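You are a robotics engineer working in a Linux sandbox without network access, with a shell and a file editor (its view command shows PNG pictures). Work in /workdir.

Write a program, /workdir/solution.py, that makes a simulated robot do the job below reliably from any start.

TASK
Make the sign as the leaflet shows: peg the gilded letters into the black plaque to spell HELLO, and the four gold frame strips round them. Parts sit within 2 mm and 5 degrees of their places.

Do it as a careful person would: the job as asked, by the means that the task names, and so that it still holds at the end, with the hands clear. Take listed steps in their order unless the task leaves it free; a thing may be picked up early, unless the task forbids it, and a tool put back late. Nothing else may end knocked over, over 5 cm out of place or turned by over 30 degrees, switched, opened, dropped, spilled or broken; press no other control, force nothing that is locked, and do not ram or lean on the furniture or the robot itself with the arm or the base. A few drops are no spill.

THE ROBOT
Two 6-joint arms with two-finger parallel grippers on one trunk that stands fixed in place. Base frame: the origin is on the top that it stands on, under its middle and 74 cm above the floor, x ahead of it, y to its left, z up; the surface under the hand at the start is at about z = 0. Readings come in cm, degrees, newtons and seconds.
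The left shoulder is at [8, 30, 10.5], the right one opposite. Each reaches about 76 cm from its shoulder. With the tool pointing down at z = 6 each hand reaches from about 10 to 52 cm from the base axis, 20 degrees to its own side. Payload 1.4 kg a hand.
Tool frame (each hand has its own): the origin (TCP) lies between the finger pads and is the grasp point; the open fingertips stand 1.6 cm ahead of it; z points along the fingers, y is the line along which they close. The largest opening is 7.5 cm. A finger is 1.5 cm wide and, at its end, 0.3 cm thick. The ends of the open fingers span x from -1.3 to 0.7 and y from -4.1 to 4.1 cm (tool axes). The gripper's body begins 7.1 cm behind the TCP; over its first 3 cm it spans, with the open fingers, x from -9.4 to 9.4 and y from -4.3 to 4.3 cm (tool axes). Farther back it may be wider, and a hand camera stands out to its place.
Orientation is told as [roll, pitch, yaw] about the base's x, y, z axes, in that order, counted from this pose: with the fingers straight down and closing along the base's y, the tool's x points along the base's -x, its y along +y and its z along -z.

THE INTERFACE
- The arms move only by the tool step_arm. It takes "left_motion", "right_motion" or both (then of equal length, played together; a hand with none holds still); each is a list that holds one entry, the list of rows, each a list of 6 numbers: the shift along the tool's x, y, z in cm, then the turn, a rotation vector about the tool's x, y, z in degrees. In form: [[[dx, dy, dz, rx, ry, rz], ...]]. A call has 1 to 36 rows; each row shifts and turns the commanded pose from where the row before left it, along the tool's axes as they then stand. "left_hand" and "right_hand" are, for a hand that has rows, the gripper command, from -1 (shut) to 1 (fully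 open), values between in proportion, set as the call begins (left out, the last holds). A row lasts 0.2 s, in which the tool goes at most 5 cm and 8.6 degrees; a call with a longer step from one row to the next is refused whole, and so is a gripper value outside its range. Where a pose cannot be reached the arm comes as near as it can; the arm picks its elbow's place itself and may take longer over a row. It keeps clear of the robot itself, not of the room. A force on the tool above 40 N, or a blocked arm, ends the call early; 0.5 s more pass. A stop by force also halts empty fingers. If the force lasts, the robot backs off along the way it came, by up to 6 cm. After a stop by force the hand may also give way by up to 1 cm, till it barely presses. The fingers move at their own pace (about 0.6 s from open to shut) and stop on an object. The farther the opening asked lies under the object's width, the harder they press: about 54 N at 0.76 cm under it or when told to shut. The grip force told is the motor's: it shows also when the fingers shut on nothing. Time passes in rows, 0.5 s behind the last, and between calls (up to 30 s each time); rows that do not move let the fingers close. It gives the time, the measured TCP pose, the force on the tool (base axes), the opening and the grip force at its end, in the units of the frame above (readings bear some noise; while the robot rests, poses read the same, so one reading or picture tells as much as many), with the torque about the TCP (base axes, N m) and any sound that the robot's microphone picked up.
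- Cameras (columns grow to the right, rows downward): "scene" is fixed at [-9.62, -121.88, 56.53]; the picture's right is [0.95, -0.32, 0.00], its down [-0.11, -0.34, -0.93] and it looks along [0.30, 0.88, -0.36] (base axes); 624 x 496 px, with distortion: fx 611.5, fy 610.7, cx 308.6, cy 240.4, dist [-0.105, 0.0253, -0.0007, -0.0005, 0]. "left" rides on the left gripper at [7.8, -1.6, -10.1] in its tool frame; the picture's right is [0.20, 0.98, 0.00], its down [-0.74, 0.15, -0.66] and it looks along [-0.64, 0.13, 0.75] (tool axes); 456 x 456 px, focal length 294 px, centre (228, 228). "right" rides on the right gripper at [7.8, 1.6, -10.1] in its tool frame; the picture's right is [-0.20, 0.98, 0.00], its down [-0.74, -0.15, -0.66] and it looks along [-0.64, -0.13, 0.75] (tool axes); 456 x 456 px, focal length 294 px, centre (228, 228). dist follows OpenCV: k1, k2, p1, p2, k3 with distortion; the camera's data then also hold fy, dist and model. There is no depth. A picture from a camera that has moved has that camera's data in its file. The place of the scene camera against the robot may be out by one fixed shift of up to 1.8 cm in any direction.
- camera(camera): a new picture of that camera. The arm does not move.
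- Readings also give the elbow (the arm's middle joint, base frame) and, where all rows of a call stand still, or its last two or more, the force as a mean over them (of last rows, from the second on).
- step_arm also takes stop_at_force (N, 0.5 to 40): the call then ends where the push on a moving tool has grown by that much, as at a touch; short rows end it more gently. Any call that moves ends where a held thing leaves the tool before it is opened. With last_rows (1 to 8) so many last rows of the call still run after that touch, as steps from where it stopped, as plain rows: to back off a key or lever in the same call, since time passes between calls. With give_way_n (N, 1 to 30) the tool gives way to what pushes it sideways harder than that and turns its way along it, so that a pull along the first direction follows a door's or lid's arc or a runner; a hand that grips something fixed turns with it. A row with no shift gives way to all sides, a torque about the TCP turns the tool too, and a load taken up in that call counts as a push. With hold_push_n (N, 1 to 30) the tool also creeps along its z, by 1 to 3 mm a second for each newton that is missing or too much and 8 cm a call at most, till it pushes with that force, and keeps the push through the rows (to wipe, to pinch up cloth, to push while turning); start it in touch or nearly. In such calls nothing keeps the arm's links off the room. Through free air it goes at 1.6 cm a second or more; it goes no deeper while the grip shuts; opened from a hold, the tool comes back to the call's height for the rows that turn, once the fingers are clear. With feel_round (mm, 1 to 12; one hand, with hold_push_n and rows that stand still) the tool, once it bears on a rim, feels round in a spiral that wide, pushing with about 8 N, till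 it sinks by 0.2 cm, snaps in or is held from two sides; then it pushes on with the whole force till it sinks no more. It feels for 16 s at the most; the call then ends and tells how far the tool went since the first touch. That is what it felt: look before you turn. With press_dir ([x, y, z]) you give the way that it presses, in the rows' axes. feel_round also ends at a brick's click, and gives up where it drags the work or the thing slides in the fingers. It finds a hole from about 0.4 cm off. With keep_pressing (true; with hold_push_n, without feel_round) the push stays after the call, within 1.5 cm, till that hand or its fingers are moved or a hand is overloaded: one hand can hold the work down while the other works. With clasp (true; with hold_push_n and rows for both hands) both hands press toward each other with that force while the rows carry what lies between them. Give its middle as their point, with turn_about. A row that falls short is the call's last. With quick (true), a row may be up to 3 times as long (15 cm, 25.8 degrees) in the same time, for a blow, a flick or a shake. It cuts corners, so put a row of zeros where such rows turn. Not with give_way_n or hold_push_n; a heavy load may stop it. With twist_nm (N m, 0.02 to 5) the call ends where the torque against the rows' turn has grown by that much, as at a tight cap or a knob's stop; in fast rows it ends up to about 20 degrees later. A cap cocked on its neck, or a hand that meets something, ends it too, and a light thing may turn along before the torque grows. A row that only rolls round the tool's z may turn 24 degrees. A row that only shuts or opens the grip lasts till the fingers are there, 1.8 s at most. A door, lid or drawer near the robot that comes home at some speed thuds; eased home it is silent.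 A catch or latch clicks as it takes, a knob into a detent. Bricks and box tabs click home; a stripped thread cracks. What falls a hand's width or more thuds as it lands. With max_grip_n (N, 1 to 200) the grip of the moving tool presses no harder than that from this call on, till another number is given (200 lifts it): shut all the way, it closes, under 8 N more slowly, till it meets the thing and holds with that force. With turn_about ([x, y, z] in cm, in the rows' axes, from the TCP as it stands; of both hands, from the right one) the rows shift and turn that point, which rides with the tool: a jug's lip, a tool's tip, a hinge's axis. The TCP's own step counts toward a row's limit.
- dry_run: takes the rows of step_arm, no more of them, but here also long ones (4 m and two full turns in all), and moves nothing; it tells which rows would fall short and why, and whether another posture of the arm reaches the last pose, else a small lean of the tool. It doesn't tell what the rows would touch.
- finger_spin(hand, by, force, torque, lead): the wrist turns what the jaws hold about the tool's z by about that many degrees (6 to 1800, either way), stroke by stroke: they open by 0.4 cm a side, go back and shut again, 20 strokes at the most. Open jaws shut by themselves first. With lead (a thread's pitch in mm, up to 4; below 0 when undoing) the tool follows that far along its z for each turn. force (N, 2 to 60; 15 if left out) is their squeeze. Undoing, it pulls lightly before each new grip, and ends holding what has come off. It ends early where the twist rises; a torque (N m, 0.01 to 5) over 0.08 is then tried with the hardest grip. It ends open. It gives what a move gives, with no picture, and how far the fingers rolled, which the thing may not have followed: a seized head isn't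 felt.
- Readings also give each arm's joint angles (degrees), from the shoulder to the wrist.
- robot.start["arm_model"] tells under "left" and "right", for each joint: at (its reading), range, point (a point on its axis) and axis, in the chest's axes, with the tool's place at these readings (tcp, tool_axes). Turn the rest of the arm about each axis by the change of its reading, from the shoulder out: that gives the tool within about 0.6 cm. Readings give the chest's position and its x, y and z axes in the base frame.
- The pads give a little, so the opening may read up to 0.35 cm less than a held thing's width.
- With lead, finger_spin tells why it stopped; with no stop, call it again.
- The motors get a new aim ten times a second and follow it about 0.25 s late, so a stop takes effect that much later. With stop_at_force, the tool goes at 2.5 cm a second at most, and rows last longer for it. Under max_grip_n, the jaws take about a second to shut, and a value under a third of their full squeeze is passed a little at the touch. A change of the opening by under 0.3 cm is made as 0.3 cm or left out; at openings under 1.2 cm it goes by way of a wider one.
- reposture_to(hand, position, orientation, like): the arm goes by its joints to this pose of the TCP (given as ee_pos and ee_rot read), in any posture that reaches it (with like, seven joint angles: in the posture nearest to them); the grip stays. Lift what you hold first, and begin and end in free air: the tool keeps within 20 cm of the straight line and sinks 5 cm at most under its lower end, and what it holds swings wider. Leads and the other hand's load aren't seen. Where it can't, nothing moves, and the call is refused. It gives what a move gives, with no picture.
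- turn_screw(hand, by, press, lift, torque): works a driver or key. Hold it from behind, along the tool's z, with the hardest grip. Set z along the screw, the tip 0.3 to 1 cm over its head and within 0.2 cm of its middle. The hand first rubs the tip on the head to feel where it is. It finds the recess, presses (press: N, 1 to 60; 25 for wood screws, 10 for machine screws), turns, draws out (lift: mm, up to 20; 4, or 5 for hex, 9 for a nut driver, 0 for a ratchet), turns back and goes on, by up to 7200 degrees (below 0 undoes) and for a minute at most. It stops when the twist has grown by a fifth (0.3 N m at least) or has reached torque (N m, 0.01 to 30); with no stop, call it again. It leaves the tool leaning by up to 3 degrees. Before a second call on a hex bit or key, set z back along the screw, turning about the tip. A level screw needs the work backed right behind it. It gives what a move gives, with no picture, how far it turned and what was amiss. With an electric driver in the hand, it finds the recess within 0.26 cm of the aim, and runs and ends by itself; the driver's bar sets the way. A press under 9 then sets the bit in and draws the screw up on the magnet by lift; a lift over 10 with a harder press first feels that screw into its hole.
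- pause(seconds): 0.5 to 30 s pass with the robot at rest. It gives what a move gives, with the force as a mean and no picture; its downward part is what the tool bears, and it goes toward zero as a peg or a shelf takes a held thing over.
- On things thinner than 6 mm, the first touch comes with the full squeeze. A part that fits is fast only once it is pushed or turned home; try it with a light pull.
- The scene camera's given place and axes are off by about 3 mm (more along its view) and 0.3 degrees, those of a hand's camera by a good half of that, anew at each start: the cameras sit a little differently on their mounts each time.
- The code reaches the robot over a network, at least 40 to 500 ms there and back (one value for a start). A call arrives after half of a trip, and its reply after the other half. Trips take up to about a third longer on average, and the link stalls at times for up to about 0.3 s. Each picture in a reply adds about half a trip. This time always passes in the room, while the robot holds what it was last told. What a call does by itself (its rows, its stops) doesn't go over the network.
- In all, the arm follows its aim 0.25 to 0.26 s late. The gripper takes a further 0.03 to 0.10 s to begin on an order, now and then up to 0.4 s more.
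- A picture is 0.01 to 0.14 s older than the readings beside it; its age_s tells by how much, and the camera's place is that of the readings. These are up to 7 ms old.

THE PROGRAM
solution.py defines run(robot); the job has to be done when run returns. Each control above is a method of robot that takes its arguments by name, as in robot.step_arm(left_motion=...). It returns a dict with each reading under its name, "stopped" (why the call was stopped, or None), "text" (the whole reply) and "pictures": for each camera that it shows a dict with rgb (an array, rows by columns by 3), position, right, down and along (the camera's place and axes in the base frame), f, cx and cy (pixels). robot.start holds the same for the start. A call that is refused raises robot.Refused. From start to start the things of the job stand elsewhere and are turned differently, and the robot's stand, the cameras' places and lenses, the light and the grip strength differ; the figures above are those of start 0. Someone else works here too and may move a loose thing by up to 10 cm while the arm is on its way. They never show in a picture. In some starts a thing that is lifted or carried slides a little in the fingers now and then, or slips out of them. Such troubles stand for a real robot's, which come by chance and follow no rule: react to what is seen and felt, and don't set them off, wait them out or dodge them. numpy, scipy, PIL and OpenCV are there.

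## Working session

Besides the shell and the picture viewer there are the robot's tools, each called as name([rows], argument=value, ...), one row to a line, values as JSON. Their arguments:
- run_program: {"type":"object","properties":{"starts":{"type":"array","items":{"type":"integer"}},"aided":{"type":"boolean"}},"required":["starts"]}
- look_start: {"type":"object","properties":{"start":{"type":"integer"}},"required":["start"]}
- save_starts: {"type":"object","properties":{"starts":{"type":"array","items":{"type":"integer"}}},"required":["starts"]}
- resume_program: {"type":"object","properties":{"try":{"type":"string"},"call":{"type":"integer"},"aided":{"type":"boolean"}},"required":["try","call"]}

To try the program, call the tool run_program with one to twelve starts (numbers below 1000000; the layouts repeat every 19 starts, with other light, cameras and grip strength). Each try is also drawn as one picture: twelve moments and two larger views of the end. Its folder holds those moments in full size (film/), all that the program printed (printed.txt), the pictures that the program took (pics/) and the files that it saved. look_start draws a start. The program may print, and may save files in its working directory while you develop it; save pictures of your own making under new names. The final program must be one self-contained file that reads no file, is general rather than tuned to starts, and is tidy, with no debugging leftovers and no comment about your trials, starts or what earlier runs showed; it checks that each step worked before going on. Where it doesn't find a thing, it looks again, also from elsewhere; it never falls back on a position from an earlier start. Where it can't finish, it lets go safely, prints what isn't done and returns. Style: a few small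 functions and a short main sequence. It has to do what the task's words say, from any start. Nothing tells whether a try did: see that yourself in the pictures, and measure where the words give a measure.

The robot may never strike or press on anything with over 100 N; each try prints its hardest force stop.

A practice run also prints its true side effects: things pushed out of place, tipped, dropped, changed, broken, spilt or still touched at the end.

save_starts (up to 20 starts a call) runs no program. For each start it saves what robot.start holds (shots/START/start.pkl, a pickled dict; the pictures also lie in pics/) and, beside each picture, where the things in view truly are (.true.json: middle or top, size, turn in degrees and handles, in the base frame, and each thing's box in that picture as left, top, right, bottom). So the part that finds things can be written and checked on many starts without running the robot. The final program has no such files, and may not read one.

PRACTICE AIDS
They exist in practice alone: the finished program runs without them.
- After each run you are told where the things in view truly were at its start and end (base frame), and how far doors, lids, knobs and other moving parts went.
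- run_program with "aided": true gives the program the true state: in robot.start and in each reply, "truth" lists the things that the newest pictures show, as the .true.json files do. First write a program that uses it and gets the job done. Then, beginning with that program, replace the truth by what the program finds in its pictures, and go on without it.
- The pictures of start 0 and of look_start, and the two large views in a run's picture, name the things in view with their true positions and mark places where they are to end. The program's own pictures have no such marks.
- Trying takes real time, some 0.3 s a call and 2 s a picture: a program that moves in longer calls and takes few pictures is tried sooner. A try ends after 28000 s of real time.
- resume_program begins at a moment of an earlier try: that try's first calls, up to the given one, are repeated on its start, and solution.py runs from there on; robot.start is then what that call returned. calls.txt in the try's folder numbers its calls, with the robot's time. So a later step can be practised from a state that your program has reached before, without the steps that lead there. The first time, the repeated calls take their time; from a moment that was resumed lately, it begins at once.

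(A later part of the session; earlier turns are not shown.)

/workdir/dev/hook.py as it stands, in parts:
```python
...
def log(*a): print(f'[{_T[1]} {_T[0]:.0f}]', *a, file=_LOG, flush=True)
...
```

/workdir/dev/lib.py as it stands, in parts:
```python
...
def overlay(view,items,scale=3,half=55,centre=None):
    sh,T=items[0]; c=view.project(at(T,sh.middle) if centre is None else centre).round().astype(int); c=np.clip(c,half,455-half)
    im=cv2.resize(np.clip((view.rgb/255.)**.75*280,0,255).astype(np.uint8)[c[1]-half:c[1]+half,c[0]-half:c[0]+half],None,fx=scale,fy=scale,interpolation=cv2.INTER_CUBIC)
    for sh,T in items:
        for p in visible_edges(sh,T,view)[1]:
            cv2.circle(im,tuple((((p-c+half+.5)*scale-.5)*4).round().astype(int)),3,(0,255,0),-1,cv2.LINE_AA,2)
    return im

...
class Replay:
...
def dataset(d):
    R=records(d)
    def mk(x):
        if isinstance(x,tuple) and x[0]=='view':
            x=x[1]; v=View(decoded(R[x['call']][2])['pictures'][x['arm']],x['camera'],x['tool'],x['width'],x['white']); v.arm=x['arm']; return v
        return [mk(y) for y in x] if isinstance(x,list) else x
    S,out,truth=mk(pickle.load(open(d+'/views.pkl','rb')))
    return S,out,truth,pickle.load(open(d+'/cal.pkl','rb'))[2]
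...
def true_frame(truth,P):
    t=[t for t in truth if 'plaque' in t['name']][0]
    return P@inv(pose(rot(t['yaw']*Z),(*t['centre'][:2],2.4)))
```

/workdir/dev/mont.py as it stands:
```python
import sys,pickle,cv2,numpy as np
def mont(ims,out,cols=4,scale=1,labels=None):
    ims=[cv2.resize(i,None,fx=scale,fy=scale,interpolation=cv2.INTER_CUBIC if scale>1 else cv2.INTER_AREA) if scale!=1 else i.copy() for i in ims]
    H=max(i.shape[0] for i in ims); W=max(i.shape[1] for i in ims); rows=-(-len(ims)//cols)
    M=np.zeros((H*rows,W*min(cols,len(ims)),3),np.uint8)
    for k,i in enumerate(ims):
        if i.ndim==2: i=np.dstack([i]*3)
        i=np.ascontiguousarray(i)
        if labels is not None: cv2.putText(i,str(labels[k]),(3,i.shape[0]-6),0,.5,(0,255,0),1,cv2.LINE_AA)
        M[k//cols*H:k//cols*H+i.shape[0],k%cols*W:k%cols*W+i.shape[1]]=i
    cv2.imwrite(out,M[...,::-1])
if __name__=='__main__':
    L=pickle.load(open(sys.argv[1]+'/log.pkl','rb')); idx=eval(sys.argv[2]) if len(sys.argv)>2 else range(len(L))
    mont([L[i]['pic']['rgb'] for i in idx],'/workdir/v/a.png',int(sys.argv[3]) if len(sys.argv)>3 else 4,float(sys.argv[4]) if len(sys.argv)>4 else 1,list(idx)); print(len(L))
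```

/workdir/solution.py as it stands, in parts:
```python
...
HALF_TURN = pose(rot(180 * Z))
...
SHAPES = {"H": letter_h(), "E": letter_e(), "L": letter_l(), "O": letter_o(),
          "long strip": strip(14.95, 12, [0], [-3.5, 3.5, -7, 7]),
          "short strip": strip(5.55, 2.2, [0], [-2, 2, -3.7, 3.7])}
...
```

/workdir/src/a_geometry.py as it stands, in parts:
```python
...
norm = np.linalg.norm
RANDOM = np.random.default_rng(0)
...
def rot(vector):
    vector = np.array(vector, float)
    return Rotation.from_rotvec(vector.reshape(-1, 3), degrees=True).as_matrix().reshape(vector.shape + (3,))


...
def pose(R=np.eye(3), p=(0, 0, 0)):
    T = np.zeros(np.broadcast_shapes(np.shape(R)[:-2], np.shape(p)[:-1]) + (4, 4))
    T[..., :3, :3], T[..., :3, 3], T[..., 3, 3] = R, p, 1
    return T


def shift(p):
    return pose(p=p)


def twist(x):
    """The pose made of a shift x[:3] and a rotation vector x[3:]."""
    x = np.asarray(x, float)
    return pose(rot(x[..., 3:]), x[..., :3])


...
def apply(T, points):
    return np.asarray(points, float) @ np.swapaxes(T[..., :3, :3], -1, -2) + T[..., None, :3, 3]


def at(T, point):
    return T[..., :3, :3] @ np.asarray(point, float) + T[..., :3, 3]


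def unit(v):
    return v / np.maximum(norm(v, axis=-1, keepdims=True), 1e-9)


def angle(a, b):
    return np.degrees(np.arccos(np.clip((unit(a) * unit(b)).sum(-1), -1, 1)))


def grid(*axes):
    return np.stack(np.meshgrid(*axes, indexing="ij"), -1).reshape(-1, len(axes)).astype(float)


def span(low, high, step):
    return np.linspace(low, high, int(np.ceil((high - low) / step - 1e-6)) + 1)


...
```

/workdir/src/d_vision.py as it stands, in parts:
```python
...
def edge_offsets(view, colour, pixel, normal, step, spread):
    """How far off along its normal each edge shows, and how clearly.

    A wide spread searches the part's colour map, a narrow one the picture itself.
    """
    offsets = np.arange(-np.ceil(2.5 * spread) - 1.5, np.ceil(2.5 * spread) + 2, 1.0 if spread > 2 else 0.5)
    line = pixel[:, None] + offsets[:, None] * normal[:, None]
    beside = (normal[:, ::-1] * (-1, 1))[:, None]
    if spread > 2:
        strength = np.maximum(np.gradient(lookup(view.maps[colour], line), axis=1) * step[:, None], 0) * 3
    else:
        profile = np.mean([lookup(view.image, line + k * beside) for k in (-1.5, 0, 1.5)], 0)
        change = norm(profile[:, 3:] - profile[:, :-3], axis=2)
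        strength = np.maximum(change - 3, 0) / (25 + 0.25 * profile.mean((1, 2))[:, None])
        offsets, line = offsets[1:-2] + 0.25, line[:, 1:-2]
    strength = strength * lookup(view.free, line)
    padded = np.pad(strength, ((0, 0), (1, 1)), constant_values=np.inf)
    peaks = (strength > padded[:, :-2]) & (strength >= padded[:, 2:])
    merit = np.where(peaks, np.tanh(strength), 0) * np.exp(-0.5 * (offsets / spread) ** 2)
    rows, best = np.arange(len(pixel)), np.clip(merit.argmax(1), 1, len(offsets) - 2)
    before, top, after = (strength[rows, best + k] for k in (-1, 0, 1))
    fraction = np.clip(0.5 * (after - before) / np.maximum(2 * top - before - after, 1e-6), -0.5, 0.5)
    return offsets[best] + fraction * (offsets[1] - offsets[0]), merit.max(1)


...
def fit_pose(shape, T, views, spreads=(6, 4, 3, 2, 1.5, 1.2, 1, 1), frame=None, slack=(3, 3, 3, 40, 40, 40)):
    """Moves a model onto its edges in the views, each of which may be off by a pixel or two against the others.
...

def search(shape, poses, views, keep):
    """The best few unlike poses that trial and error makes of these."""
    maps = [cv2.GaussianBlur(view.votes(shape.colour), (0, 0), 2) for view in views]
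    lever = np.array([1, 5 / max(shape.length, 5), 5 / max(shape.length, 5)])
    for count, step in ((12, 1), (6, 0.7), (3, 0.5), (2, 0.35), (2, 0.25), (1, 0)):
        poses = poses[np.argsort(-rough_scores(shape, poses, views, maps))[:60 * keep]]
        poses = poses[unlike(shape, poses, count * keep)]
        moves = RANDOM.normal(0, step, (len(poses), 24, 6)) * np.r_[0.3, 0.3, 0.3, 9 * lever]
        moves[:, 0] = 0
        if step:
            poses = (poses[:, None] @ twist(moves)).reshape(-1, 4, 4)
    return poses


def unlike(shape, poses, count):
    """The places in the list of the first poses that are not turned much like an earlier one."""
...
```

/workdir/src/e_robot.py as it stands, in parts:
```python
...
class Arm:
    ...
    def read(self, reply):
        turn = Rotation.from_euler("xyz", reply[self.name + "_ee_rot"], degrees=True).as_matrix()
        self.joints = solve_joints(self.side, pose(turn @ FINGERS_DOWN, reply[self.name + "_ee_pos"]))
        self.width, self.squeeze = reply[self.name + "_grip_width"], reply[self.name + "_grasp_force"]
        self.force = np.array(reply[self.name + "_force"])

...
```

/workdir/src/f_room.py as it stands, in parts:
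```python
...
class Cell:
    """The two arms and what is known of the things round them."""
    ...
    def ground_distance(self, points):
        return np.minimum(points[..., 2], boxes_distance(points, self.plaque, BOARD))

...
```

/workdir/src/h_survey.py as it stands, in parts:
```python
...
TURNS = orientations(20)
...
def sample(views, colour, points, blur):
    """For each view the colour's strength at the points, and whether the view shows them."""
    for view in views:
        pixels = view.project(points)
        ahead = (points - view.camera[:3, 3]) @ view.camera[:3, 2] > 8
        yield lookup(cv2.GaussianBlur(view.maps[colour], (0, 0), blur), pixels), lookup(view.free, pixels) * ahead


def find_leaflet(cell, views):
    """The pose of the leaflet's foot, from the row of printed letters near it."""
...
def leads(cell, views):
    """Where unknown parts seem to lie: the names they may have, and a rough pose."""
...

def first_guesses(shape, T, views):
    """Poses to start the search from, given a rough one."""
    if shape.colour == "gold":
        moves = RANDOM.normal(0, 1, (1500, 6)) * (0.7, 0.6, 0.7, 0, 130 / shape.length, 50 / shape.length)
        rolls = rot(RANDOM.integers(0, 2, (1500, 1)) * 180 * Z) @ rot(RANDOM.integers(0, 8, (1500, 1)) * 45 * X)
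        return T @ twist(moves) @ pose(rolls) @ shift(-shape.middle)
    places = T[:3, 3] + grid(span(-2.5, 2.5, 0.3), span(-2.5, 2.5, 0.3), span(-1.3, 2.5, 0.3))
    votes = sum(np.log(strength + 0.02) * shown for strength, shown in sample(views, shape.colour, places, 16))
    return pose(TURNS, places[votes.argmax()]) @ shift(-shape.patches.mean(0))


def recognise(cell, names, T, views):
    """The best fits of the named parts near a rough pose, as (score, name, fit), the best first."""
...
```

```bash
cd /workdir && cat > dev/t26.py <<'E'
exec(open('/workdir/dev/lib.py').read())
nv=int(sys.argv[1]); RES=[]
for d in sys.argv[2:]:
  S,out,truth,P=dataset(d); W=true_frame(truth,P); cell=Cell(Replay(d)); cell.plaque=P; cell.leaflet=find_leaflet(cell,S)
  Ls=leads(cell,S)
  for t,V in out:
    c=at(W,t['centre']); names,T=min(Ls,key=lambda l:norm(l[1][:3,3]-c)); t0=time.time(); V=V[:nv]
    F=recognise(cell,names,T,V); F.sort(key=lambda f:-(f[1].evidence[0]/10+f[1].evidence[1])); o=[]; shown=[]
    for n,f in F:
        sh=SHAPES[n]
        if any(n==m and len(unlike(sh,np.array([f.pose,g.pose]),2))<2 for m,g in shown): continue
        shown.append((n,f)); gap=cell.ground_distance(apply(f.pose,sh.skin)).min()
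        if len(o)<3: o.append(f"{n[:2]} t{angle(f.pose[:3,2],Z):3.0f} d{norm(at(f.pose,.3*Z)-c):.1f} e{f.evidence[0]:4.0f} c{f.evidence[1]:4.1f} g{gap:4.1f}")
    print(d[-2:],f"t{t['tilt']:3d}",' | '.join(o),f'{F[0][1].clarity:.2f} {F[0][1].showing:.2f}',round(time.time()-t0,1))
E
python dev/t26.py 3 runs/012_start{0,13,15}
```

```text
t0 t 90 L t 90 d0.2 e  87 c21.5 g 0.1 | H t 97 d0.4 e  22 c16.8 g-2.0 | O t 98 d0.5 e  17 c16.4 g-1.5 0.46 0.90 0.7
t0 t180 L t179 d0.1 e 141 c17.1 g-0.1 | H t 91 d1.8 e  53 c10.9 g-2.5 | L t 93 d1.5 e  25 c12.2 g-2.3 0.55 0.90 0.7
t0 t  4 O t  4 d0.2 e 150 c44.1 g-0.6 | O t176 d0.9 e 131 c33.7 g 0.1 | E t  5 d0.2 e  45 c38.3 g-0.7 0.57 0.97 0.7
t0 t 20 E t 20 d0.2 e 194 c38.6 g-0.1 | E t160 d0.7 e 168 c29.1 g-0.1 | H t 20 d0.2 e  95 c32.6 g-0.1 0.58 0.96 0.7
t0 t  0 lo t  2 d0.3 e 333 c65.9 g-0.3 | lo t 11 d0.2 e 214 c65.9 g-0.1 | lo t110 d0.8 e 225 c60.8 g 0.0 0.71 0.77 0.3
t0 t  0 lo t 80 d1.0 e 256 c89.9 g-0.3 | lo t178 d0.6 e 313 c80.7 g-0.3 | lo t  5 d0.4 e 230 c88.6 g-0.3 0.60 0.85 0.3
t0 t  4 sh t  4 d0.1 e 170 c 6.7 g-0.1 | sh t 76 d0.5 e 120 c 3.2 g-0.2 | sh t 72 d0.5 e  96 c 4.4 g-0.3 0.62 0.49 0.2
t0 t  0 H t  0 d0.1 e 256 c39.4 g 0.1 | H t180 d0.9 e 239 c30.1 g 0.8 | O t  0 d0.2 e 105 c33.8 g 0.1 0.74 0.96 0.8
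t0 t180 sh t178 d0.3 e 188 c19.8 g-0.1 | sh t  3 d1.0 e 135 c23.3 g-0.9 | sh t  8 d0.9 e  76 c20.3 g-0.9 0.58 0.76 0.3
13 t 90 L t 90 d0.3 e 173 c22.5 g 0.0 | O t101 d0.5 e  18 c14.6 g-0.6 | O t 75 d1.7 e  15 c13.1 g-2.2 0.65 0.94 0.8
13 t 37 E t 36 d0.2 e 293 c33.3 g-0.0 | E t144 d1.0 e 267 c24.9 g 0.1 | E t 37 d0.2 e 172 c29.0 g 0.0 0.74 0.94 0.8
13 t  0 O t  0 d0.2 e 243 c43.3 g 0.1 | O t180 d0.9 e 229 c32.5 g 0.3 | E t  0 d0.1 e 131 c37.3 g-0.0 0.77 0.98 0.8
13 t 17 L t 17 d0.1 e 176 c26.7 g-0.0 | O t 66 d1.8 e  29 c13.1 g-3.1 | E t119 d1.4 e  36 c11.6 g-3.0 0.73 0.95 0.8
13 t  0 lo t  6 d0.2 e 270 c80.2 g-0.3 | lo t130 d1.7 e 171 c69.2 g 0.7 | lo t 47 d1.6 e 185 c67.5 g 0.7 0.62 0.81 0.4
13 t180 lo t 24 d1.3 e 167 c67.8 g-1.2 | lo t 24 d2.2 e 159 c67.6 g-1.9 | lo t155 d0.4 e 200 c58.5 g-0.5 0.49 0.78 0.3
13 t  0 sh t  0 d0.2 e 178 c18.4 g-0.2 | sh t180 d0.7 e 150 c11.9 g-0.1 | sh t 78 d0.5 e  90 c17.3 g-0.3 0.62 0.67 0.3
13 t  0 sh t  0 d0.1 e 179 c17.0 g-0.0 | sh t  1 d0.3 e 117 c15.3 g-0.2 | sh t180 d0.8 e 149 c10.0 g 0.8 0.64 0.71 0.3
13 t  0 H t  0 d0.2 e 254 c36.7 g 0.1 | H t180 d1.0 e 233 c27.1 g 0.9 | O t 83 d0.7 e  -9 c24.0 g-0.8 0.71 0.92 0.8
15 t 49 L t 50 d0.2 e 128 c25.7 g 0.0 | L t 32 d0.9 e  13 c23.1 g-0.7 | E t 82 d2.2 e  35 c16.8 g-3.0 0.55 0.99 0.8
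15 t 90 L t 90 d0.1 e 126 c23.6 g 0.0 | L t 87 d0.9 e -15 c15.6 g-0.9 | H t106 d0.3 e -14 c13.5 g-0.5 0.52 0.94 0.8
15 t 37 E t 36 d0.1 e 209 c35.3 g-0.1 | E t144 d0.8 e 189 c26.1 g 0.0 | H t 37 d0.1 e 113 c28.5 g-0.1 0.67 0.94 0.9
15 t  0 O t  0 d0.1 e 200 c35.2 g-0.0 | O t180 d0.8 e 176 c26.4 g 0.4 | E t  0 d0.1 e 109 c32.7 g-0.1 0.68 0.92 0.8
15 t  0 lo t 21 d1.1 e 254 c86.0 g-0.7 | lo t 21 d1.3 e 246 c83.9 g-0.8 | lo t159 d0.4 e 222 c71.8 g-0.2 0.65 0.92 0.4
15 t  0 lo t  3 d0.3 e 214 c86.8 g-0.2 | lo t 13 d0.5 e 139 c86.7 g-0.1 | lo t110 d0.7 e 158 c80.1 g-0.1 0.55 0.82 0.3
15 t 26 H t 26 d0.1 e 234 c40.2 g 0.0 | H t154 d0.9 e 216 c30.1 g 0.1 | O t 26 d0.2 e 105 c33.3 g 0.1 0.67 0.95 0.8
15 t 96 sh t 86 d0.3 e  44 c 3.8 g-0.3 | sh t 18 d0.7 e  36 c 4.5 g-0.7 | sh t 94 d0.9 e  46 c 1.3 g-0.1 0.35 0.53 0.3
15 t  0 sh t  1 d0.1 e 161 c23.2 g-0.0 | sh t180 d0.8 e 128 c16.8 g 0.8 | sh t 82 d0.6 e 100 c18.5 g 0.8 0.59 0.75 0.3
```

```bash
cd /workdir && python - <<'E'
p='/workdir/src/h_survey.py'; s=open(p).read()
i=s.index('def first_guesses')
s=s[:i]+'''def strip_guesses(shape, T, views):
    """A strip near a rough pose, on each of its faces and either way round."""
    moves = RANDOM.normal(0, 1, (1000, 6)) * (0.7, 0.6, 0.7, 0, 130 / shape.length, 50 / shape.length)
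    best = search(shape, T @ twist(moves) @ shift(-shape.middle), views, 1, (0, 1, 1))[0]
    across = unit(np.cross(Z, best[:3, 0]))
    axis = pose(np.transpose([best[:3, 0], across, np.cross(best[:3, 0], across)]), at(best, shape.middle))
    rolls = pose(rot(np.arange(0, 360, 90)[:, None] * X)) @ shift(-shape.middle)
    return np.vstack([axis @ rolls, axis @ HALF_TURN @ rolls])


def letter_guesses(shape, T, views):
    """The likeliest poses of a letter near a rough place."""
    places = T[:3, 3] + grid(span(-2.5, 2.5, 0.3), span(-2.5, 2.5, 0.3), span(-1.3, 2.5, 0.3))
    votes = sum(np.log(strength + 0.02) * shown for strength, shown in sample(views, shape.colour, places, 16))
    return search(shape, pose(TURNS, places[votes.argmax()]) @ shift(-shape.patches.mean(0)), views, 4, (1, 1, 1))


def recognise(cell, names, T, views):
    """The best fits of the named parts near a rough pose, as (score, name, fit), the best first."""
    fits = []
    for name in names:
        shape = SHAPES[name]
        for start in (strip_guesses if shape.colour == "gold" else letter_guesses)(shape, T, views):
            slack = (1, 0.5, 0.5, 1, 10, 10) if shape.colour == "gold" else (1, 1, 1, 30, 30, 30)
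            fit = fit_pose(shape, start, views, frame=start @ shift(shape.middle), slack=slack)
            fits.append((name, fit_pose(shape, fit.pose, views, (2, 1.5, 1.2, 1, 1))))
    return fits


'''
open(p,'w').write(s)
p='/workdir/src/d_vision.py'; s=open(p).read()
s=s.replace('''def search(shape, poses, views, keep):
    """The best few unlike poses that trial and error makes of these."""''','''def search(shape, poses, views, keep, axes):
    """The best few unlike poses that trial and error makes of these, turning them about the given axes."""''')
s=s.replace("    lever = np.array([1, 5 / max(shape.length, 5), 5 / max(shape.length, 5)])\n","    spread = np.r_[0.3, 0.3, 0.3, np.multiply(axes, 45 / shape.length)]\n")
s=s.replace("* np.r_[0.3, 0.3, 0.3, 9 * lever]","* spread")
open(p,'w').write(s)
E
sed -i 's/^    F=recognise/    if "strip" not in t["name"] and len(sys.argv[1])>1: continue\n    F=recognise/; s/nv=int(sys.argv\[1\])/nv=int(sys.argv[1][0])/' dev/t26.py
cat >> dev/t26.py <<'E'
    if F[0][1].clarity<.55 or abs(angle(F[0][1].pose[:3,2],Z)-t['tilt'])>5: RES+=[overlay(v,[(SHAPES[F[0][0]],F[0][1].pose)],*((2.5,72) if 'long' not in t['name'] else (1.2,150)))[:200 if 'long' in t['name'] else 400] for v in V]
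if RES: mont(RES[:16],'v/a.png',nv)
E
python dev/t26.py 4s runs/012_start{0,13,15}
```

```text
t0 t  0 lo t  2 d0.3 e 485 c99.4 g-0.3 | lo t  2 d0.6 e 441 c97.3 g-0.3 | lo t 85 d1.3 e 397 c98.4 g-0.4 0.75 0.80 0.6
t0 t  0 lo t  3 d0.7 e 355 c118.1 g-0.4 | lo t 85 d1.0 e 367 c109.8 g-0.2 | lo t  3 d0.7 e 347 c110.9 g-0.6 0.62 0.84 0.6
t0 t  4 sh t  4 d0.1 e 237 c16.0 g-0.0 | sh t176 d0.8 e 200 c 9.9 g-0.0 | sh t  4 d0.4 e 166 c12.1 g-0.1 0.63 0.60 0.5
t0 t180 sh t180 d0.3 e 285 c22.6 g-0.2 | sh t  1 d1.0 e 217 c26.1 g-1.0 | sh t180 d0.2 e 187 c20.0 g-0.1 0.61 0.71 0.5
13 t  0 lo t  2 d0.2 e 452 c102.1 g-0.2 | lo t  2 d0.4 e 403 c99.0 g-0.2 | lo t 84 d0.9 e 344 c95.8 g-0.4 0.72 0.80 0.6
13 t180 lo t  2 d1.2 e 443 c85.0 g-1.2 | lo t178 d0.9 e 463 c76.8 g-0.8 | lo t 84 d2.2 e 346 c82.2 g-1.2 0.71 0.70 0.6
13 t  0 sh t  1 d0.2 e 247 c25.6 g-0.3 | sh t  1 d0.4 e 171 c23.7 g-0.3 | sh t179 d0.7 e 210 c16.2 g-0.1 0.64 0.69 0.5
13 t  0 sh t  1 d0.1 e 246 c18.7 g-0.1 | sh t  1 d0.1 e 145 c15.8 g-0.2 | sh t180 d0.7 e 201 c 9.8 g 0.7 0.65 0.65 0.5
15 t  0 lo t  2 d0.3 e 454 c100.0 g-0.3 | lo t  2 d0.4 e 412 c95.7 g-0.3 | lo t 85 d1.1 e 354 c97.3 g-0.3 0.72 0.80 0.7
15 t  0 lo t  1 d0.7 e 429 c123.8 g-0.4 | lo t  1 d0.9 e 403 c120.3 g-0.4 | lo t 83 d1.3 e 344 c123.1 g-0.4 0.69 0.84 0.7
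15 t 96 sh t 96 d0.2 e 226 c14.3 g-0.1 | sh t 94 d0.3 e 155 c11.8 g-0.3 | sh t 85 d0.9 e 170 c 9.5 g-0.1 0.56 0.64 0.5
15 t  0 sh t  0 d0.1 e 212 c29.2 g-0.0 | sh t  1 d0.2 e 150 c25.8 g 0.0 | sh t180 d0.8 e 171 c20.1 g 0.8 0.58 0.73 0.5
```

View /workdir/v/a.png

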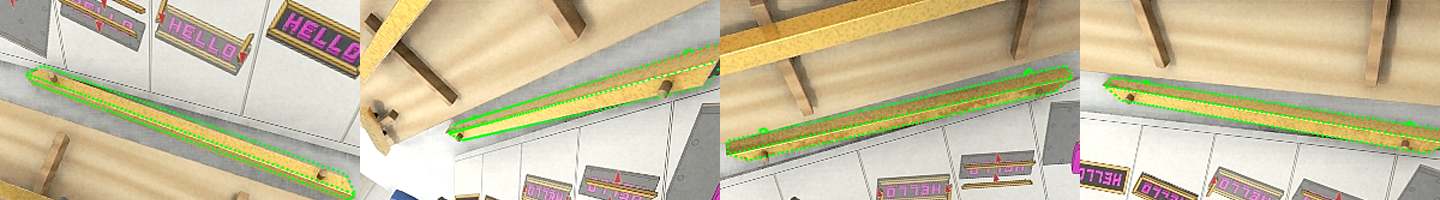

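```bash
cd /workdir && wc -l src/*.py && cat dev/build.sh && cat dev/hook.py
```

```text
  107 src/a_geometry.py
  149 src/b_shapes.py
  102 src/c_arm.py
  209 src/d_vision.py
  113 src/e_robot.py
  124 src/f_room.py
  117 src/g_calibration.py
  124 src/h_survey.py
 1045 total
#!/bin/bash
# dev/build.sh [experiment.py] : src/* + experiment + recorder -> solution.py
cd /workdir; cat src/*.py "$@" dev/hook.py > solution.py; python -m py_compile solution.py && wc -l solution.py


# ---- development only
import pickle, time, traceback
np.set_printoptions(precision=2, suppress=True, linewidth=190)
_LOG = open('log.txt', 'w')
_T = [0.0, 0]
def log(*a): print(f'[{_T[1]} {_T[0]:.0f}]', *a, file=_LOG, flush=True)
class Recorder:
    def __init__(s, robot):
        s.robot, s.start, s.Refused = robot, robot.start, robot.Refused
        s.file = open('rec.pkl', 'wb'); s.put('start', {}, robot.start); s.last = robot.start
    def put(s, name, kw, reply):
        reply = dict(reply)
        reply['pictures'] = {c: dict(p, rgb=cv2.imencode('.png', p['rgb'])[1]) for c, p in (reply.get('pictures') or {}).items()}
        pickle.dump((name, kw, reply), s.file); s.file.flush()
    def __getattr__(s, name):
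        def call(**kw):
            try: reply = getattr(s.robot, name)(**kw)
            except s.Refused as e:
                s.put(name, kw, {'refused': str(e)}); log('REFUSED', name, e); raise
            s.put(name, kw, reply); _T[0] = reply.get('t', _T[0]); _T[1] += 1; s.last = reply
            if reply.get('stopped'): log('  stopped:', reply['stopped'])
            return reply
        return call
_run = run
def run(robot):
    t = time.process_time()
    try: _run(Recorder(robot))
    except Exception:
        log(traceback.format_exc()); print(traceback.format_exc()[-700:])
    log('cpu', round(time.process_time() - t))
```

```bash
cd /workdir && cat src/a_geometry.py src/b_shapes.py src/c_arm.py
```

```text
"""Peg the letters of HELLO and the four frame strips into the black plaque.

Both arms are first calibrated on the plaque's holes. Each loose part is then measured by fitting its
model to hand-camera pictures, picked up, passed from hand to hand where it lies the wrong way up or
out of reach of its place, pegged in and checked. Lengths are in cm and angles in degrees.
"""
import collections
import copy
import functools
import itertools

import cv2
import numpy as np
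from scipy.optimize import least_squares
from scipy.spatial.transform import Rotation

# ---------------------------------------------------------------------------------------- geometry

X, Y, Z = np.eye(3)
norm = np.linalg.norm
RANDOM = np.random.default_rng(0)


class Setback(Exception):
    """A step did not work, so the part has to be looked at afresh."""


def rot(vector):
    vector = np.array(vector, float)
    return Rotation.from_rotvec(vector.reshape(-1, 3), degrees=True).as_matrix().reshape(vector.shape + (3,))


def rotvec(T):
    R = np.asarray(T)[..., :3, :3]
    return Rotation.from_matrix(R.reshape(-1, 3, 3)).as_rotvec(degrees=True).reshape(R.shape[:-1])


def pose(R=np.eye(3), p=(0, 0, 0)):
    T = np.zeros(np.broadcast_shapes(np.shape(R)[:-2], np.shape(p)[:-1]) + (4, 4))
    T[..., :3, :3], T[..., :3, 3], T[..., 3, 3] = R, p, 1
    return T


def shift(p):
    return pose(p=p)


def twist(x):
    """The pose made of a shift x[:3] and a rotation vector x[3:]."""
    x = np.asarray(x, float)
    return pose(rot(x[..., 3:]), x[..., :3])


def untwist(T):
    return np.concatenate([T[..., :3, 3], rotvec(T)], -1)


def inv(T):
    R = np.swapaxes(T[..., :3, :3], -1, -2)
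    return pose(R, -(R @ T[..., :3, 3:])[..., 0])


def apply(T, points):
    return np.asarray(points, float) @ np.swapaxes(T[..., :3, :3], -1, -2) + T[..., None, :3, 3]


def at(T, point):
    return T[..., :3, :3] @ np.asarray(point, float) + T[..., :3, 3]


def unit(v):
    return v / np.maximum(norm(v, axis=-1, keepdims=True), 1e-9)


def angle(a, b):
    return np.degrees(np.arccos(np.clip((unit(a) * unit(b)).sum(-1), -1, 1)))


def grid(*axes):
    return np.stack(np.meshgrid(*axes, indexing="ij"), -1).reshape(-1, len(axes)).astype(float)


def span(low, high, step):
    return np.linspace(low, high, int(np.ceil((high - low) / step - 1e-6)) + 1)


def box_distance(points, low, high):
    outside = np.maximum(np.asarray(low, points.dtype) - points, points - np.asarray(high, points.dtype))
    x, y, z = np.moveaxis(np.maximum(outside, 0), -1, 0)
    deepest = np.maximum(np.maximum(outside[..., 0], outside[..., 1]), outside[..., 2])
    return np.sqrt(x * x + y * y + z * z) + np.minimum(deepest, 0)


def box_points(low, high, step):
    points = grid(*[span(a, b, step) for a, b in zip(low, high)])
    return points[box_distance(points, low, high) > -1e-6]


def orientations(step):
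    """Rotations spread evenly, about `step` degrees apart."""
    count = int(41253 / step ** 2)
    k = np.arange(count) + 0.5
    turns = [(a, b, c) for a, b in zip(137.508 * k, np.degrees(np.arccos(1 - 2 * k / count)))
             for c in np.arange(0, 360, step)]
    return Rotation.from_euler("ZYZ", turns, degrees=True).as_matrix()


# ------------------------------------------------------------------------------------------- parts
# A part's frame lies in its underside, x along the word and z up; the plaque's lies in its top.

THICK, PEG_LENGTH, PEG_RADIUS, HOLE_RADIUS = 1.4, 0.8, 0.28, 0.33
LETTER_PEGS = [(-1.25, 1.95), (1.25, -1.95)]
HALF_TURN = pose(rot(180 * Z))


def rectangle(x0, y0, x1, y1):
    return [(x0, y0), (x1, y0), (x1, y1), (x0, y1)]


def arc(centre, radius, start, stop, count):
    turns = np.radians(np.linspace(start, stop, count))
    return [(centre[0] + radius * np.cos(t), centre[1] + radius * np.sin(t)) for t in turns]


def circle(centre, radius):
    return arc(centre, radius, 0, 330, 12)


def prism_edges(loop, low, high, step):
    """Samples along the edges of an extruded outline: point, tangent, left and right face normal."""
    loop = np.c_[loop, np.zeros(len(loop))]
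    sides = np.roll(loop, -1, 0) - loop
    normals = np.cross(unit(sides), Z)
    rows = []
    for corner, side, normal, before in zip(loop, sides, normals, np.roll(normals, 1, 0)):
        rise = (high - low) * Z
        for start, along, left, right in ((corner + high * Z, side, Z, normal), (corner + low * Z, side, normal, -Z),
                                          (corner + low * Z, rise, before, normal)):
            count = max(1, round(norm(along) / step))
            rows += [(start + along * (k + 0.5) / count, unit(along), left, right) for k in range(count)]
    return np.array(rows)


class Prism:
    """A convex outline extruded along z."""

    def __init__(self, outline, low, high):
        flat = np.c_[outline, np.zeros(len(outline))]
        normals = np.cross(unit(np.roll(flat, -1, 0) - flat), Z)
        self.corners = np.vstack([flat + low * Z, flat + high * Z])
        self.normals = np.vstack([normals, Z, -Z])
        self.offsets = np.r_[(normals * flat).sum(1), high, -low]

    def distance(self, points):
        return (points @ self.normals.T - self.offsets).max(-1)

    def hides(self, points, eye):
        """Whether the prism stands between each point and the eye."""
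        gap = self.offsets - 0.01 - points @ self.normals.T
        rate = (eye - points) @ self.normals.T
        reach = gap / np.where(np.abs(rate) < 1e-9, 1e-9, rate)
        return np.where(rate < 0, reach, 0).max(1) < np.where(rate < 0, 1, reach).min(1)


class Shape:
    """A flat part: its outlines, the same cut into convex pieces, its pegs and where to pinch it.

    A pinch is (x, y, closing axis, width); the first `firm` of them are good for pegging the part in.
    """

    def __init__(self, colour, loops, pieces, pegs, pinches=(), firm=0, symmetric=False, heights=(0, THICK)):
        self.colour, self.pinches, self.firm = colour, pinches, firm
        self.twins = [pose(), HALF_TURN] if symmetric else [pose()]
        self.pegs = np.array([(x, y, -PEG_LENGTH) for x, y in pegs])
        self.body = [Prism(piece, *heights) for piece in pieces]
        self.dowels = [Prism(circle(peg, PEG_RADIUS), -PEG_LENGTH, 0) for peg in pegs]
        self.corners = np.vstack([prism.corners for prism in self.body + self.dowels])
        self.length = np.ptp(self.corners, axis=0).max()
        self.middle = np.mean(heights) * Z
        self.edges = np.vstack([prism_edges(loop, *heights, 0.25 if self.length < 20 else 0.4) for loop in loops]
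                               + [prism_edges(circle(peg, PEG_RADIUS), -PEG_LENGTH, 0, 0.25) for peg in pegs])
        self.patches, self.areas = self.surface(loops, *heights)
        self.skin = np.vstack([self.edges[::2, 0], self.corners[::2]])

    def distance(self, points):
        return np.min([prism.distance(points) for prism in self.body + self.dowels], 0)

    def surface(self, loops, low, high):
        """Small patches that make up the body's faces: their middles, and their normals times their areas."""
        cells = grid(*[span(a + 0.28, b - 0.28, 0.65) for a, b in zip(self.corners.min(0), self.corners.max(0))][:2])
        cells = np.c_[cells, np.full(len(cells), (low + high) / 2)]
        cells = cells[self.distance(cells) < 0] * (1, 1, 0)
        area = sum(cv2.contourArea(np.float32(loop), True) for loop in loops) / len(cells)
        rows = [(cell + z * Z, area * way * Z) for cell in cells for z, way in ((low, -1), (high, 1))]
        for loop in loops:
            for a, b in zip(np.c_[loop, np.zeros(len(loop))], np.roll(np.c_[loop, np.zeros(len(loop))], -1, 0)):
                count = int(norm(b - a) / 0.7) + 1
                rows += [(a + (b - a) * (k + 0.5) / count + (low + part * (high - low)) * Z,
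                          np.cross(b - a, Z) * (high - low) / 2 / count) for k in range(count) for part in (0.25, 0.75)]
        return np.moveaxis(np.float32(rows), 1, 0)


def letter_h():
    half = [(-1.8, -2.5), (-0.7, -2.5), (-0.7, -0.55), (0.7, -0.55), (0.7, -2.5), (1.8, -2.5)]
    pieces = [rectangle(-1.8, -2.5, -0.7, 2.5), rectangle(0.7, -2.5, 1.8, 2.5), rectangle(-1, -0.55, 1, 0.55)]
    pinches = [(0, 0, X, 3.6), (-1.25, 0, Y, 5), (1.25, 0, Y, 5), (0, 1.7, X, 3.6), (0, -1.7, X, 3.6),
               (1.25, 1.7, Z, THICK), (-1.25, -1.7, Z, THICK), (1.25, 0, Z, THICK), (-1.25, 0, Z, THICK)]
    return Shape("magenta", [half + [(-x, -y) for x, y in half]], pieces, LETTER_PEGS, pinches, 3, True)


def letter_e():
    half = [(-1.8, -2.5), (1.8, -2.5), (1.8, -1.4), (-0.7, -1.4), (-0.7, -0.55), (1.2, -0.55)]
    pieces = [rectangle(-1.8, -2.5, -0.7, 2.5), rectangle(-1.8, -2.5, 1.8, -1.4), rectangle(-1.8, 1.4, 1.8, 2.5),
              rectangle(-1.8, -0.55, 1.2, 0.55)]
    pinches = [(0, 0, Y, 5), (-1.1, 0, Y, 5), (1.1, 0, Y, 5), (0, 1.95, X, 3.6), (0, -1.95, X, 3.6),
               (1.1, 1.95, Z, THICK), (-1.25, -1.8, Z, THICK), (-1.25, 0, Z, THICK)]
    return Shape("magenta", [half + [(x, -y) for x, y in half[::-1]]], pieces, LETTER_PEGS, pinches, 3)


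def letter_l():
    loop = [(-1.8, -2.5), (1.8, -2.5), (1.8, -1.4), (-0.7, -1.4), (-0.7, 2.5), (-1.8, 2.5)]
    pieces = [rectangle(-1.8, -2.5, -0.7, 2.5), rectangle(-1.8, -2.5, 1.8, -1.4)]
    pinches = [(-1.25, 0.5, X, 1.1), (-1.25, 0, Y, 5), (-1.25, 1.7, X, 1.1), (1.1, -1.95, Y, 1.1),
               (0, -1.95, X, 3.6), (-1.25, -1.8, Z, THICK), (-1.25, 0, Z, THICK)]
    return Shape("magenta", [loop], pieces, LETTER_PEGS, pinches, 2)


def letter_o():
    half = arc((1, 1.7), 0.8, 0, 90, 5) + arc((-1, 1.7), 0.8, 90, 180, 5)
    cap = half + [(-1.8, 1.4), (1.8, 1.4)]
    pieces = [cap, [(-x, -y) for x, y in cap], rectangle(-1.8, -1.7, -0.7, 1.7), rectangle(0.7, -1.7, 1.8, 1.7)]
    loops = [half + [(-x, -y) for x, y in half], rectangle(-0.7, -1.4, 0.7, 1.4)[::-1]]
    pinches = [(0, 0, Y, 5), (0, 0, X, 3.6), (0, 1.2, X, 3.6), (0, -1.2, X, 3.6),
               (0.4, 1.95, Z, THICK), (-0.4, -1.95, Z, THICK), (1.25, 0, Z, THICK), (-1.25, 0, Z, THICK)]
    return Shape("magenta", loops, pieces, LETTER_PEGS, pinches, 2, True)


def strip(half, peg, firm, other):
    """A mitred strip with its long side toward +y; it is pinched at the `firm` and `other` places."""
    loop = [(1.2 - half, -0.6), (half - 1.2, -0.6), (half, 0.6), (-half, 0.6)]
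    pinches = [(x, 0, Y, 1.2) for x in firm + other]
    pinches += [(x, 0, Z, THICK) for x in firm + other if abs(abs(x) - peg) > 1.3]
    return Shape("gold", [loop], [loop], [(-peg, 0), (peg, 0)], pinches, len(firm))


SHAPES = {"H": letter_h(), "E": letter_e(), "L": letter_l(), "O": letter_o(),
          "long strip": strip(14.95, 12, [0], [-3.5, 3.5, -7, 7]),
          "short strip": strip(5.55, 2.2, [0], [-2, 2, -3.7, 3.7])}
SEATS = [(name, shift((4.8 * (k - 2), 0, 0))) for k, name in enumerate("HELLO")]
SEATS += [(name, pose(rot(turn * Z)) @ shift(out * Y))
          for name, out, turns in (("long strip", 5, (0, 180)), ("short strip", 14.4, (90, 270))) for turn in turns]
HOLES = np.vstack([apply(seat, SHAPES[name].pegs) * (1, 1, 0) for name, seat in SEATS])
PLAQUE = Shape("black", [rectangle(-15, -5.6, 15, 5.6)], [rectangle(-15, -5.6, 15, 5.6)], [], heights=(-1.3, 0))
PLAQUE_TOP = 2.4


# -------------------------------------------------------------------------------------------- arms
# Joints: base yaw, shoulder, elbow, wrist pitch, wrist yaw and roll. A side is 1 (left) or -1 (right).

LINKS = [((0, 0, 0), Z), ((2, 0, 10.5), Y), ((0, 0, 26.4), Y), ((-6, 0, 24.5), Y), ((0, 0, 7.4), X), ((0, 0, 0), Z)]
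TCP = np.array([4.4, 0, 16.62])
LIMITS = np.array([[-125, 125], [-70, 110], [22, 170], [-88, 88], [-80, 80], [-118, 118]], float)
WEIGHTS = [(1, (0, 0, 13), 14), (2, (-4, 0, 13), 10), (3, (0, 0, 5), 4.5), (4, (0, 0, 3), 4), (5, (0, 0, 7), 6)]
FINGERS_DOWN = np.diag([-1.0, 1, -1])
OPEN = 7.5
# Sections of a finger along the tool's z: z, back x, front x and thickness.
FINGER = np.array([(-7, -9.4, 1, 3.2), (-5, -6, 1, 2.8), (-3, -3.3, 0.9, 1.6), (-1, -1.7, 0.75, 0.8),
                   (0, -1.1, 0.7, 0.55), (1.5, -0.55, 0.6, 0.3)])
FINGERTIP = np.array([0.67, 0.16, 1.47])


def link_frames(side, q):
    """The frames of the six links and of the tool."""
    q = np.asarray(q, float)
    frames = [shift((6, 30 * side, 0))]
    for k, (origin, axis) in enumerate(LINKS):
        frames.append(frames[-1] @ pose(rot(q[..., k, None] * axis), origin))
    return frames[1:] + [frames[-1] @ shift(TCP)]


def solve_joints(side, T):
    """The elbow-up joint angles for tool poses; out of reach they break the elbow's limit."""
    R = T[..., :3, :3]
    x, y, z = np.moveaxis(at(T, -TCP) - (6, 30 * side, 10.5), -1, 0)
    yaw = np.arctan2(y, x)
    c, s = np.cos(yaw), np.sin(yaw)
    swing = np.arcsin(np.clip(s * R[..., 0, 2] - c * R[..., 1, 2], -1, 1))
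    pitch = (np.arctan2(c * R[..., 0, 2] + s * R[..., 1, 2], R[..., 2, 2]) + 1) % (2 * np.pi) - 1
    out, up = np.hypot(x, y) - 2 - 7.4 * np.sin(pitch), z - 7.4 * np.cos(pitch)
    upper, fore = 26.4, np.hypot(6, 24.5)
    bend = np.arccos(np.clip((out ** 2 + up ** 2 - upper ** 2 - fore ** 2) / (2 * upper * fore), -1, 1))
    shoulder = np.arctan2(out, up) - np.arctan2(fore * np.sin(bend), upper + fore * np.cos(bend))
    elbow = bend + np.arctan2(6, 24.5)
    across = np.stack([c * np.cos(pitch), s * np.cos(pitch), -np.sin(pitch)], -1)
    roll = np.arctan2(-(across * R[..., 1]).sum(-1), (across * R[..., 0]).sum(-1))
    return np.degrees(np.stack([yaw, shoulder, elbow, pitch - shoulder - elbow, swing, roll], -1))


def joint_margin(q):
    return np.minimum(q - LIMITS[:, 0], LIMITS[:, 1] - q).min(-1)


def joint_loads(q):
    """Roughly the torque that the arm's weight puts on each joint, in N m."""
    frames = link_frames(1, q)
    return np.stack([sum(np.cross(at(frames[k], centre) - frames[j][..., :3, 3], -weight * Z / 100)
                         * (frames[j][..., :3, :3] @ axis) for k, centre, weight in WEIGHTS if k >= j).sum(-1)
                     for j, (_, axis) in enumerate(LINKS)], -1)


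def hand_boxes(side):
    """The rail, the wrist, the camera's stalk and the camera, in the tool's frame."""
    y = -1.8 * side
    return [((-9.6, -5.2, -10.5), (1, 5.2, -6.8)), ((-9.4, -3.2, -21), (-1.2, 3.2, -10)),
            ((-2, y - 0.8, -12.6), (8, y + 1.6, -10.4)), ((6.8, y - 1.8, -13.4), (11, y + 1.8, -9.4))]


def finger_section(z):
    return [np.interp(z, FINGER[:, 0], column) for column in FINGER.T[1:]]


def finger_points(width, coarse=1):
    rows = []
    for z in (1.5, 1, 0.5, 0, -0.6, -1.3, -2, -3, -4, -5, -6, -7)[::coarse]:
        back, front, thick = finger_section(z)
        rows += [(x, sign * (width / 2 + t), z) for x in span(back, front, coarse * max(0.6, -z / 2))
                 for t in (0, thick) for sign in (-1, 1)]
    return np.array(rows)


@functools.cache
def hand_points(side, width, coarse=1):
    boxes = [box_points(*box, 2.5 + coarse) for box in hand_boxes(side)]
    return np.vstack([finger_points(width, coarse)] + boxes)


def finger_distance(points, width):
    x, y, z = np.moveaxis(points, -1, 0)
    back, front, thick = finger_section(z)
    out = np.abs(y) - width / 2
    gaps = np.array([np.maximum(0.8 * (back - x), x - front), np.maximum(-out, 0.9 * (out - thick)),
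                     np.maximum(z - 1.5, -7 - z)])
    return norm(np.maximum(gaps, 0), axis=0) + np.minimum(gaps.max(0), 0)


def body_distance(points, side):
    return np.min([box_distance(points, *box) for box in hand_boxes(side)], 0)


def arm_balls(side, q):
    """Balls round the links behind the hand: their centres, and their radii."""
    frames = link_frames(side, q)
    balls = [(0, (0, 0, 3), 5.5), (1, (0, 0, 0), 5.5), (1, (0, 0, 7), 4), (1, (0, 0, 13), 4), (1, (0, 0, 19), 4),
             (2, (0, 0, 0), 5.5), (2, (-5, 0, 5), 4.5), (2, (-6, 0, 11), 3.5), (2, (-6, 0, 17), 3.5),
             (3, (0, 0, 0), 4.5), (3, (-6.5, 0, 6.5), 4.6), (4, (0, 0, 0), 4)]
    return np.stack([at(frames[k], centre) for k, centre, _ in balls], -2), np.array([r for _, _, r in balls])
```

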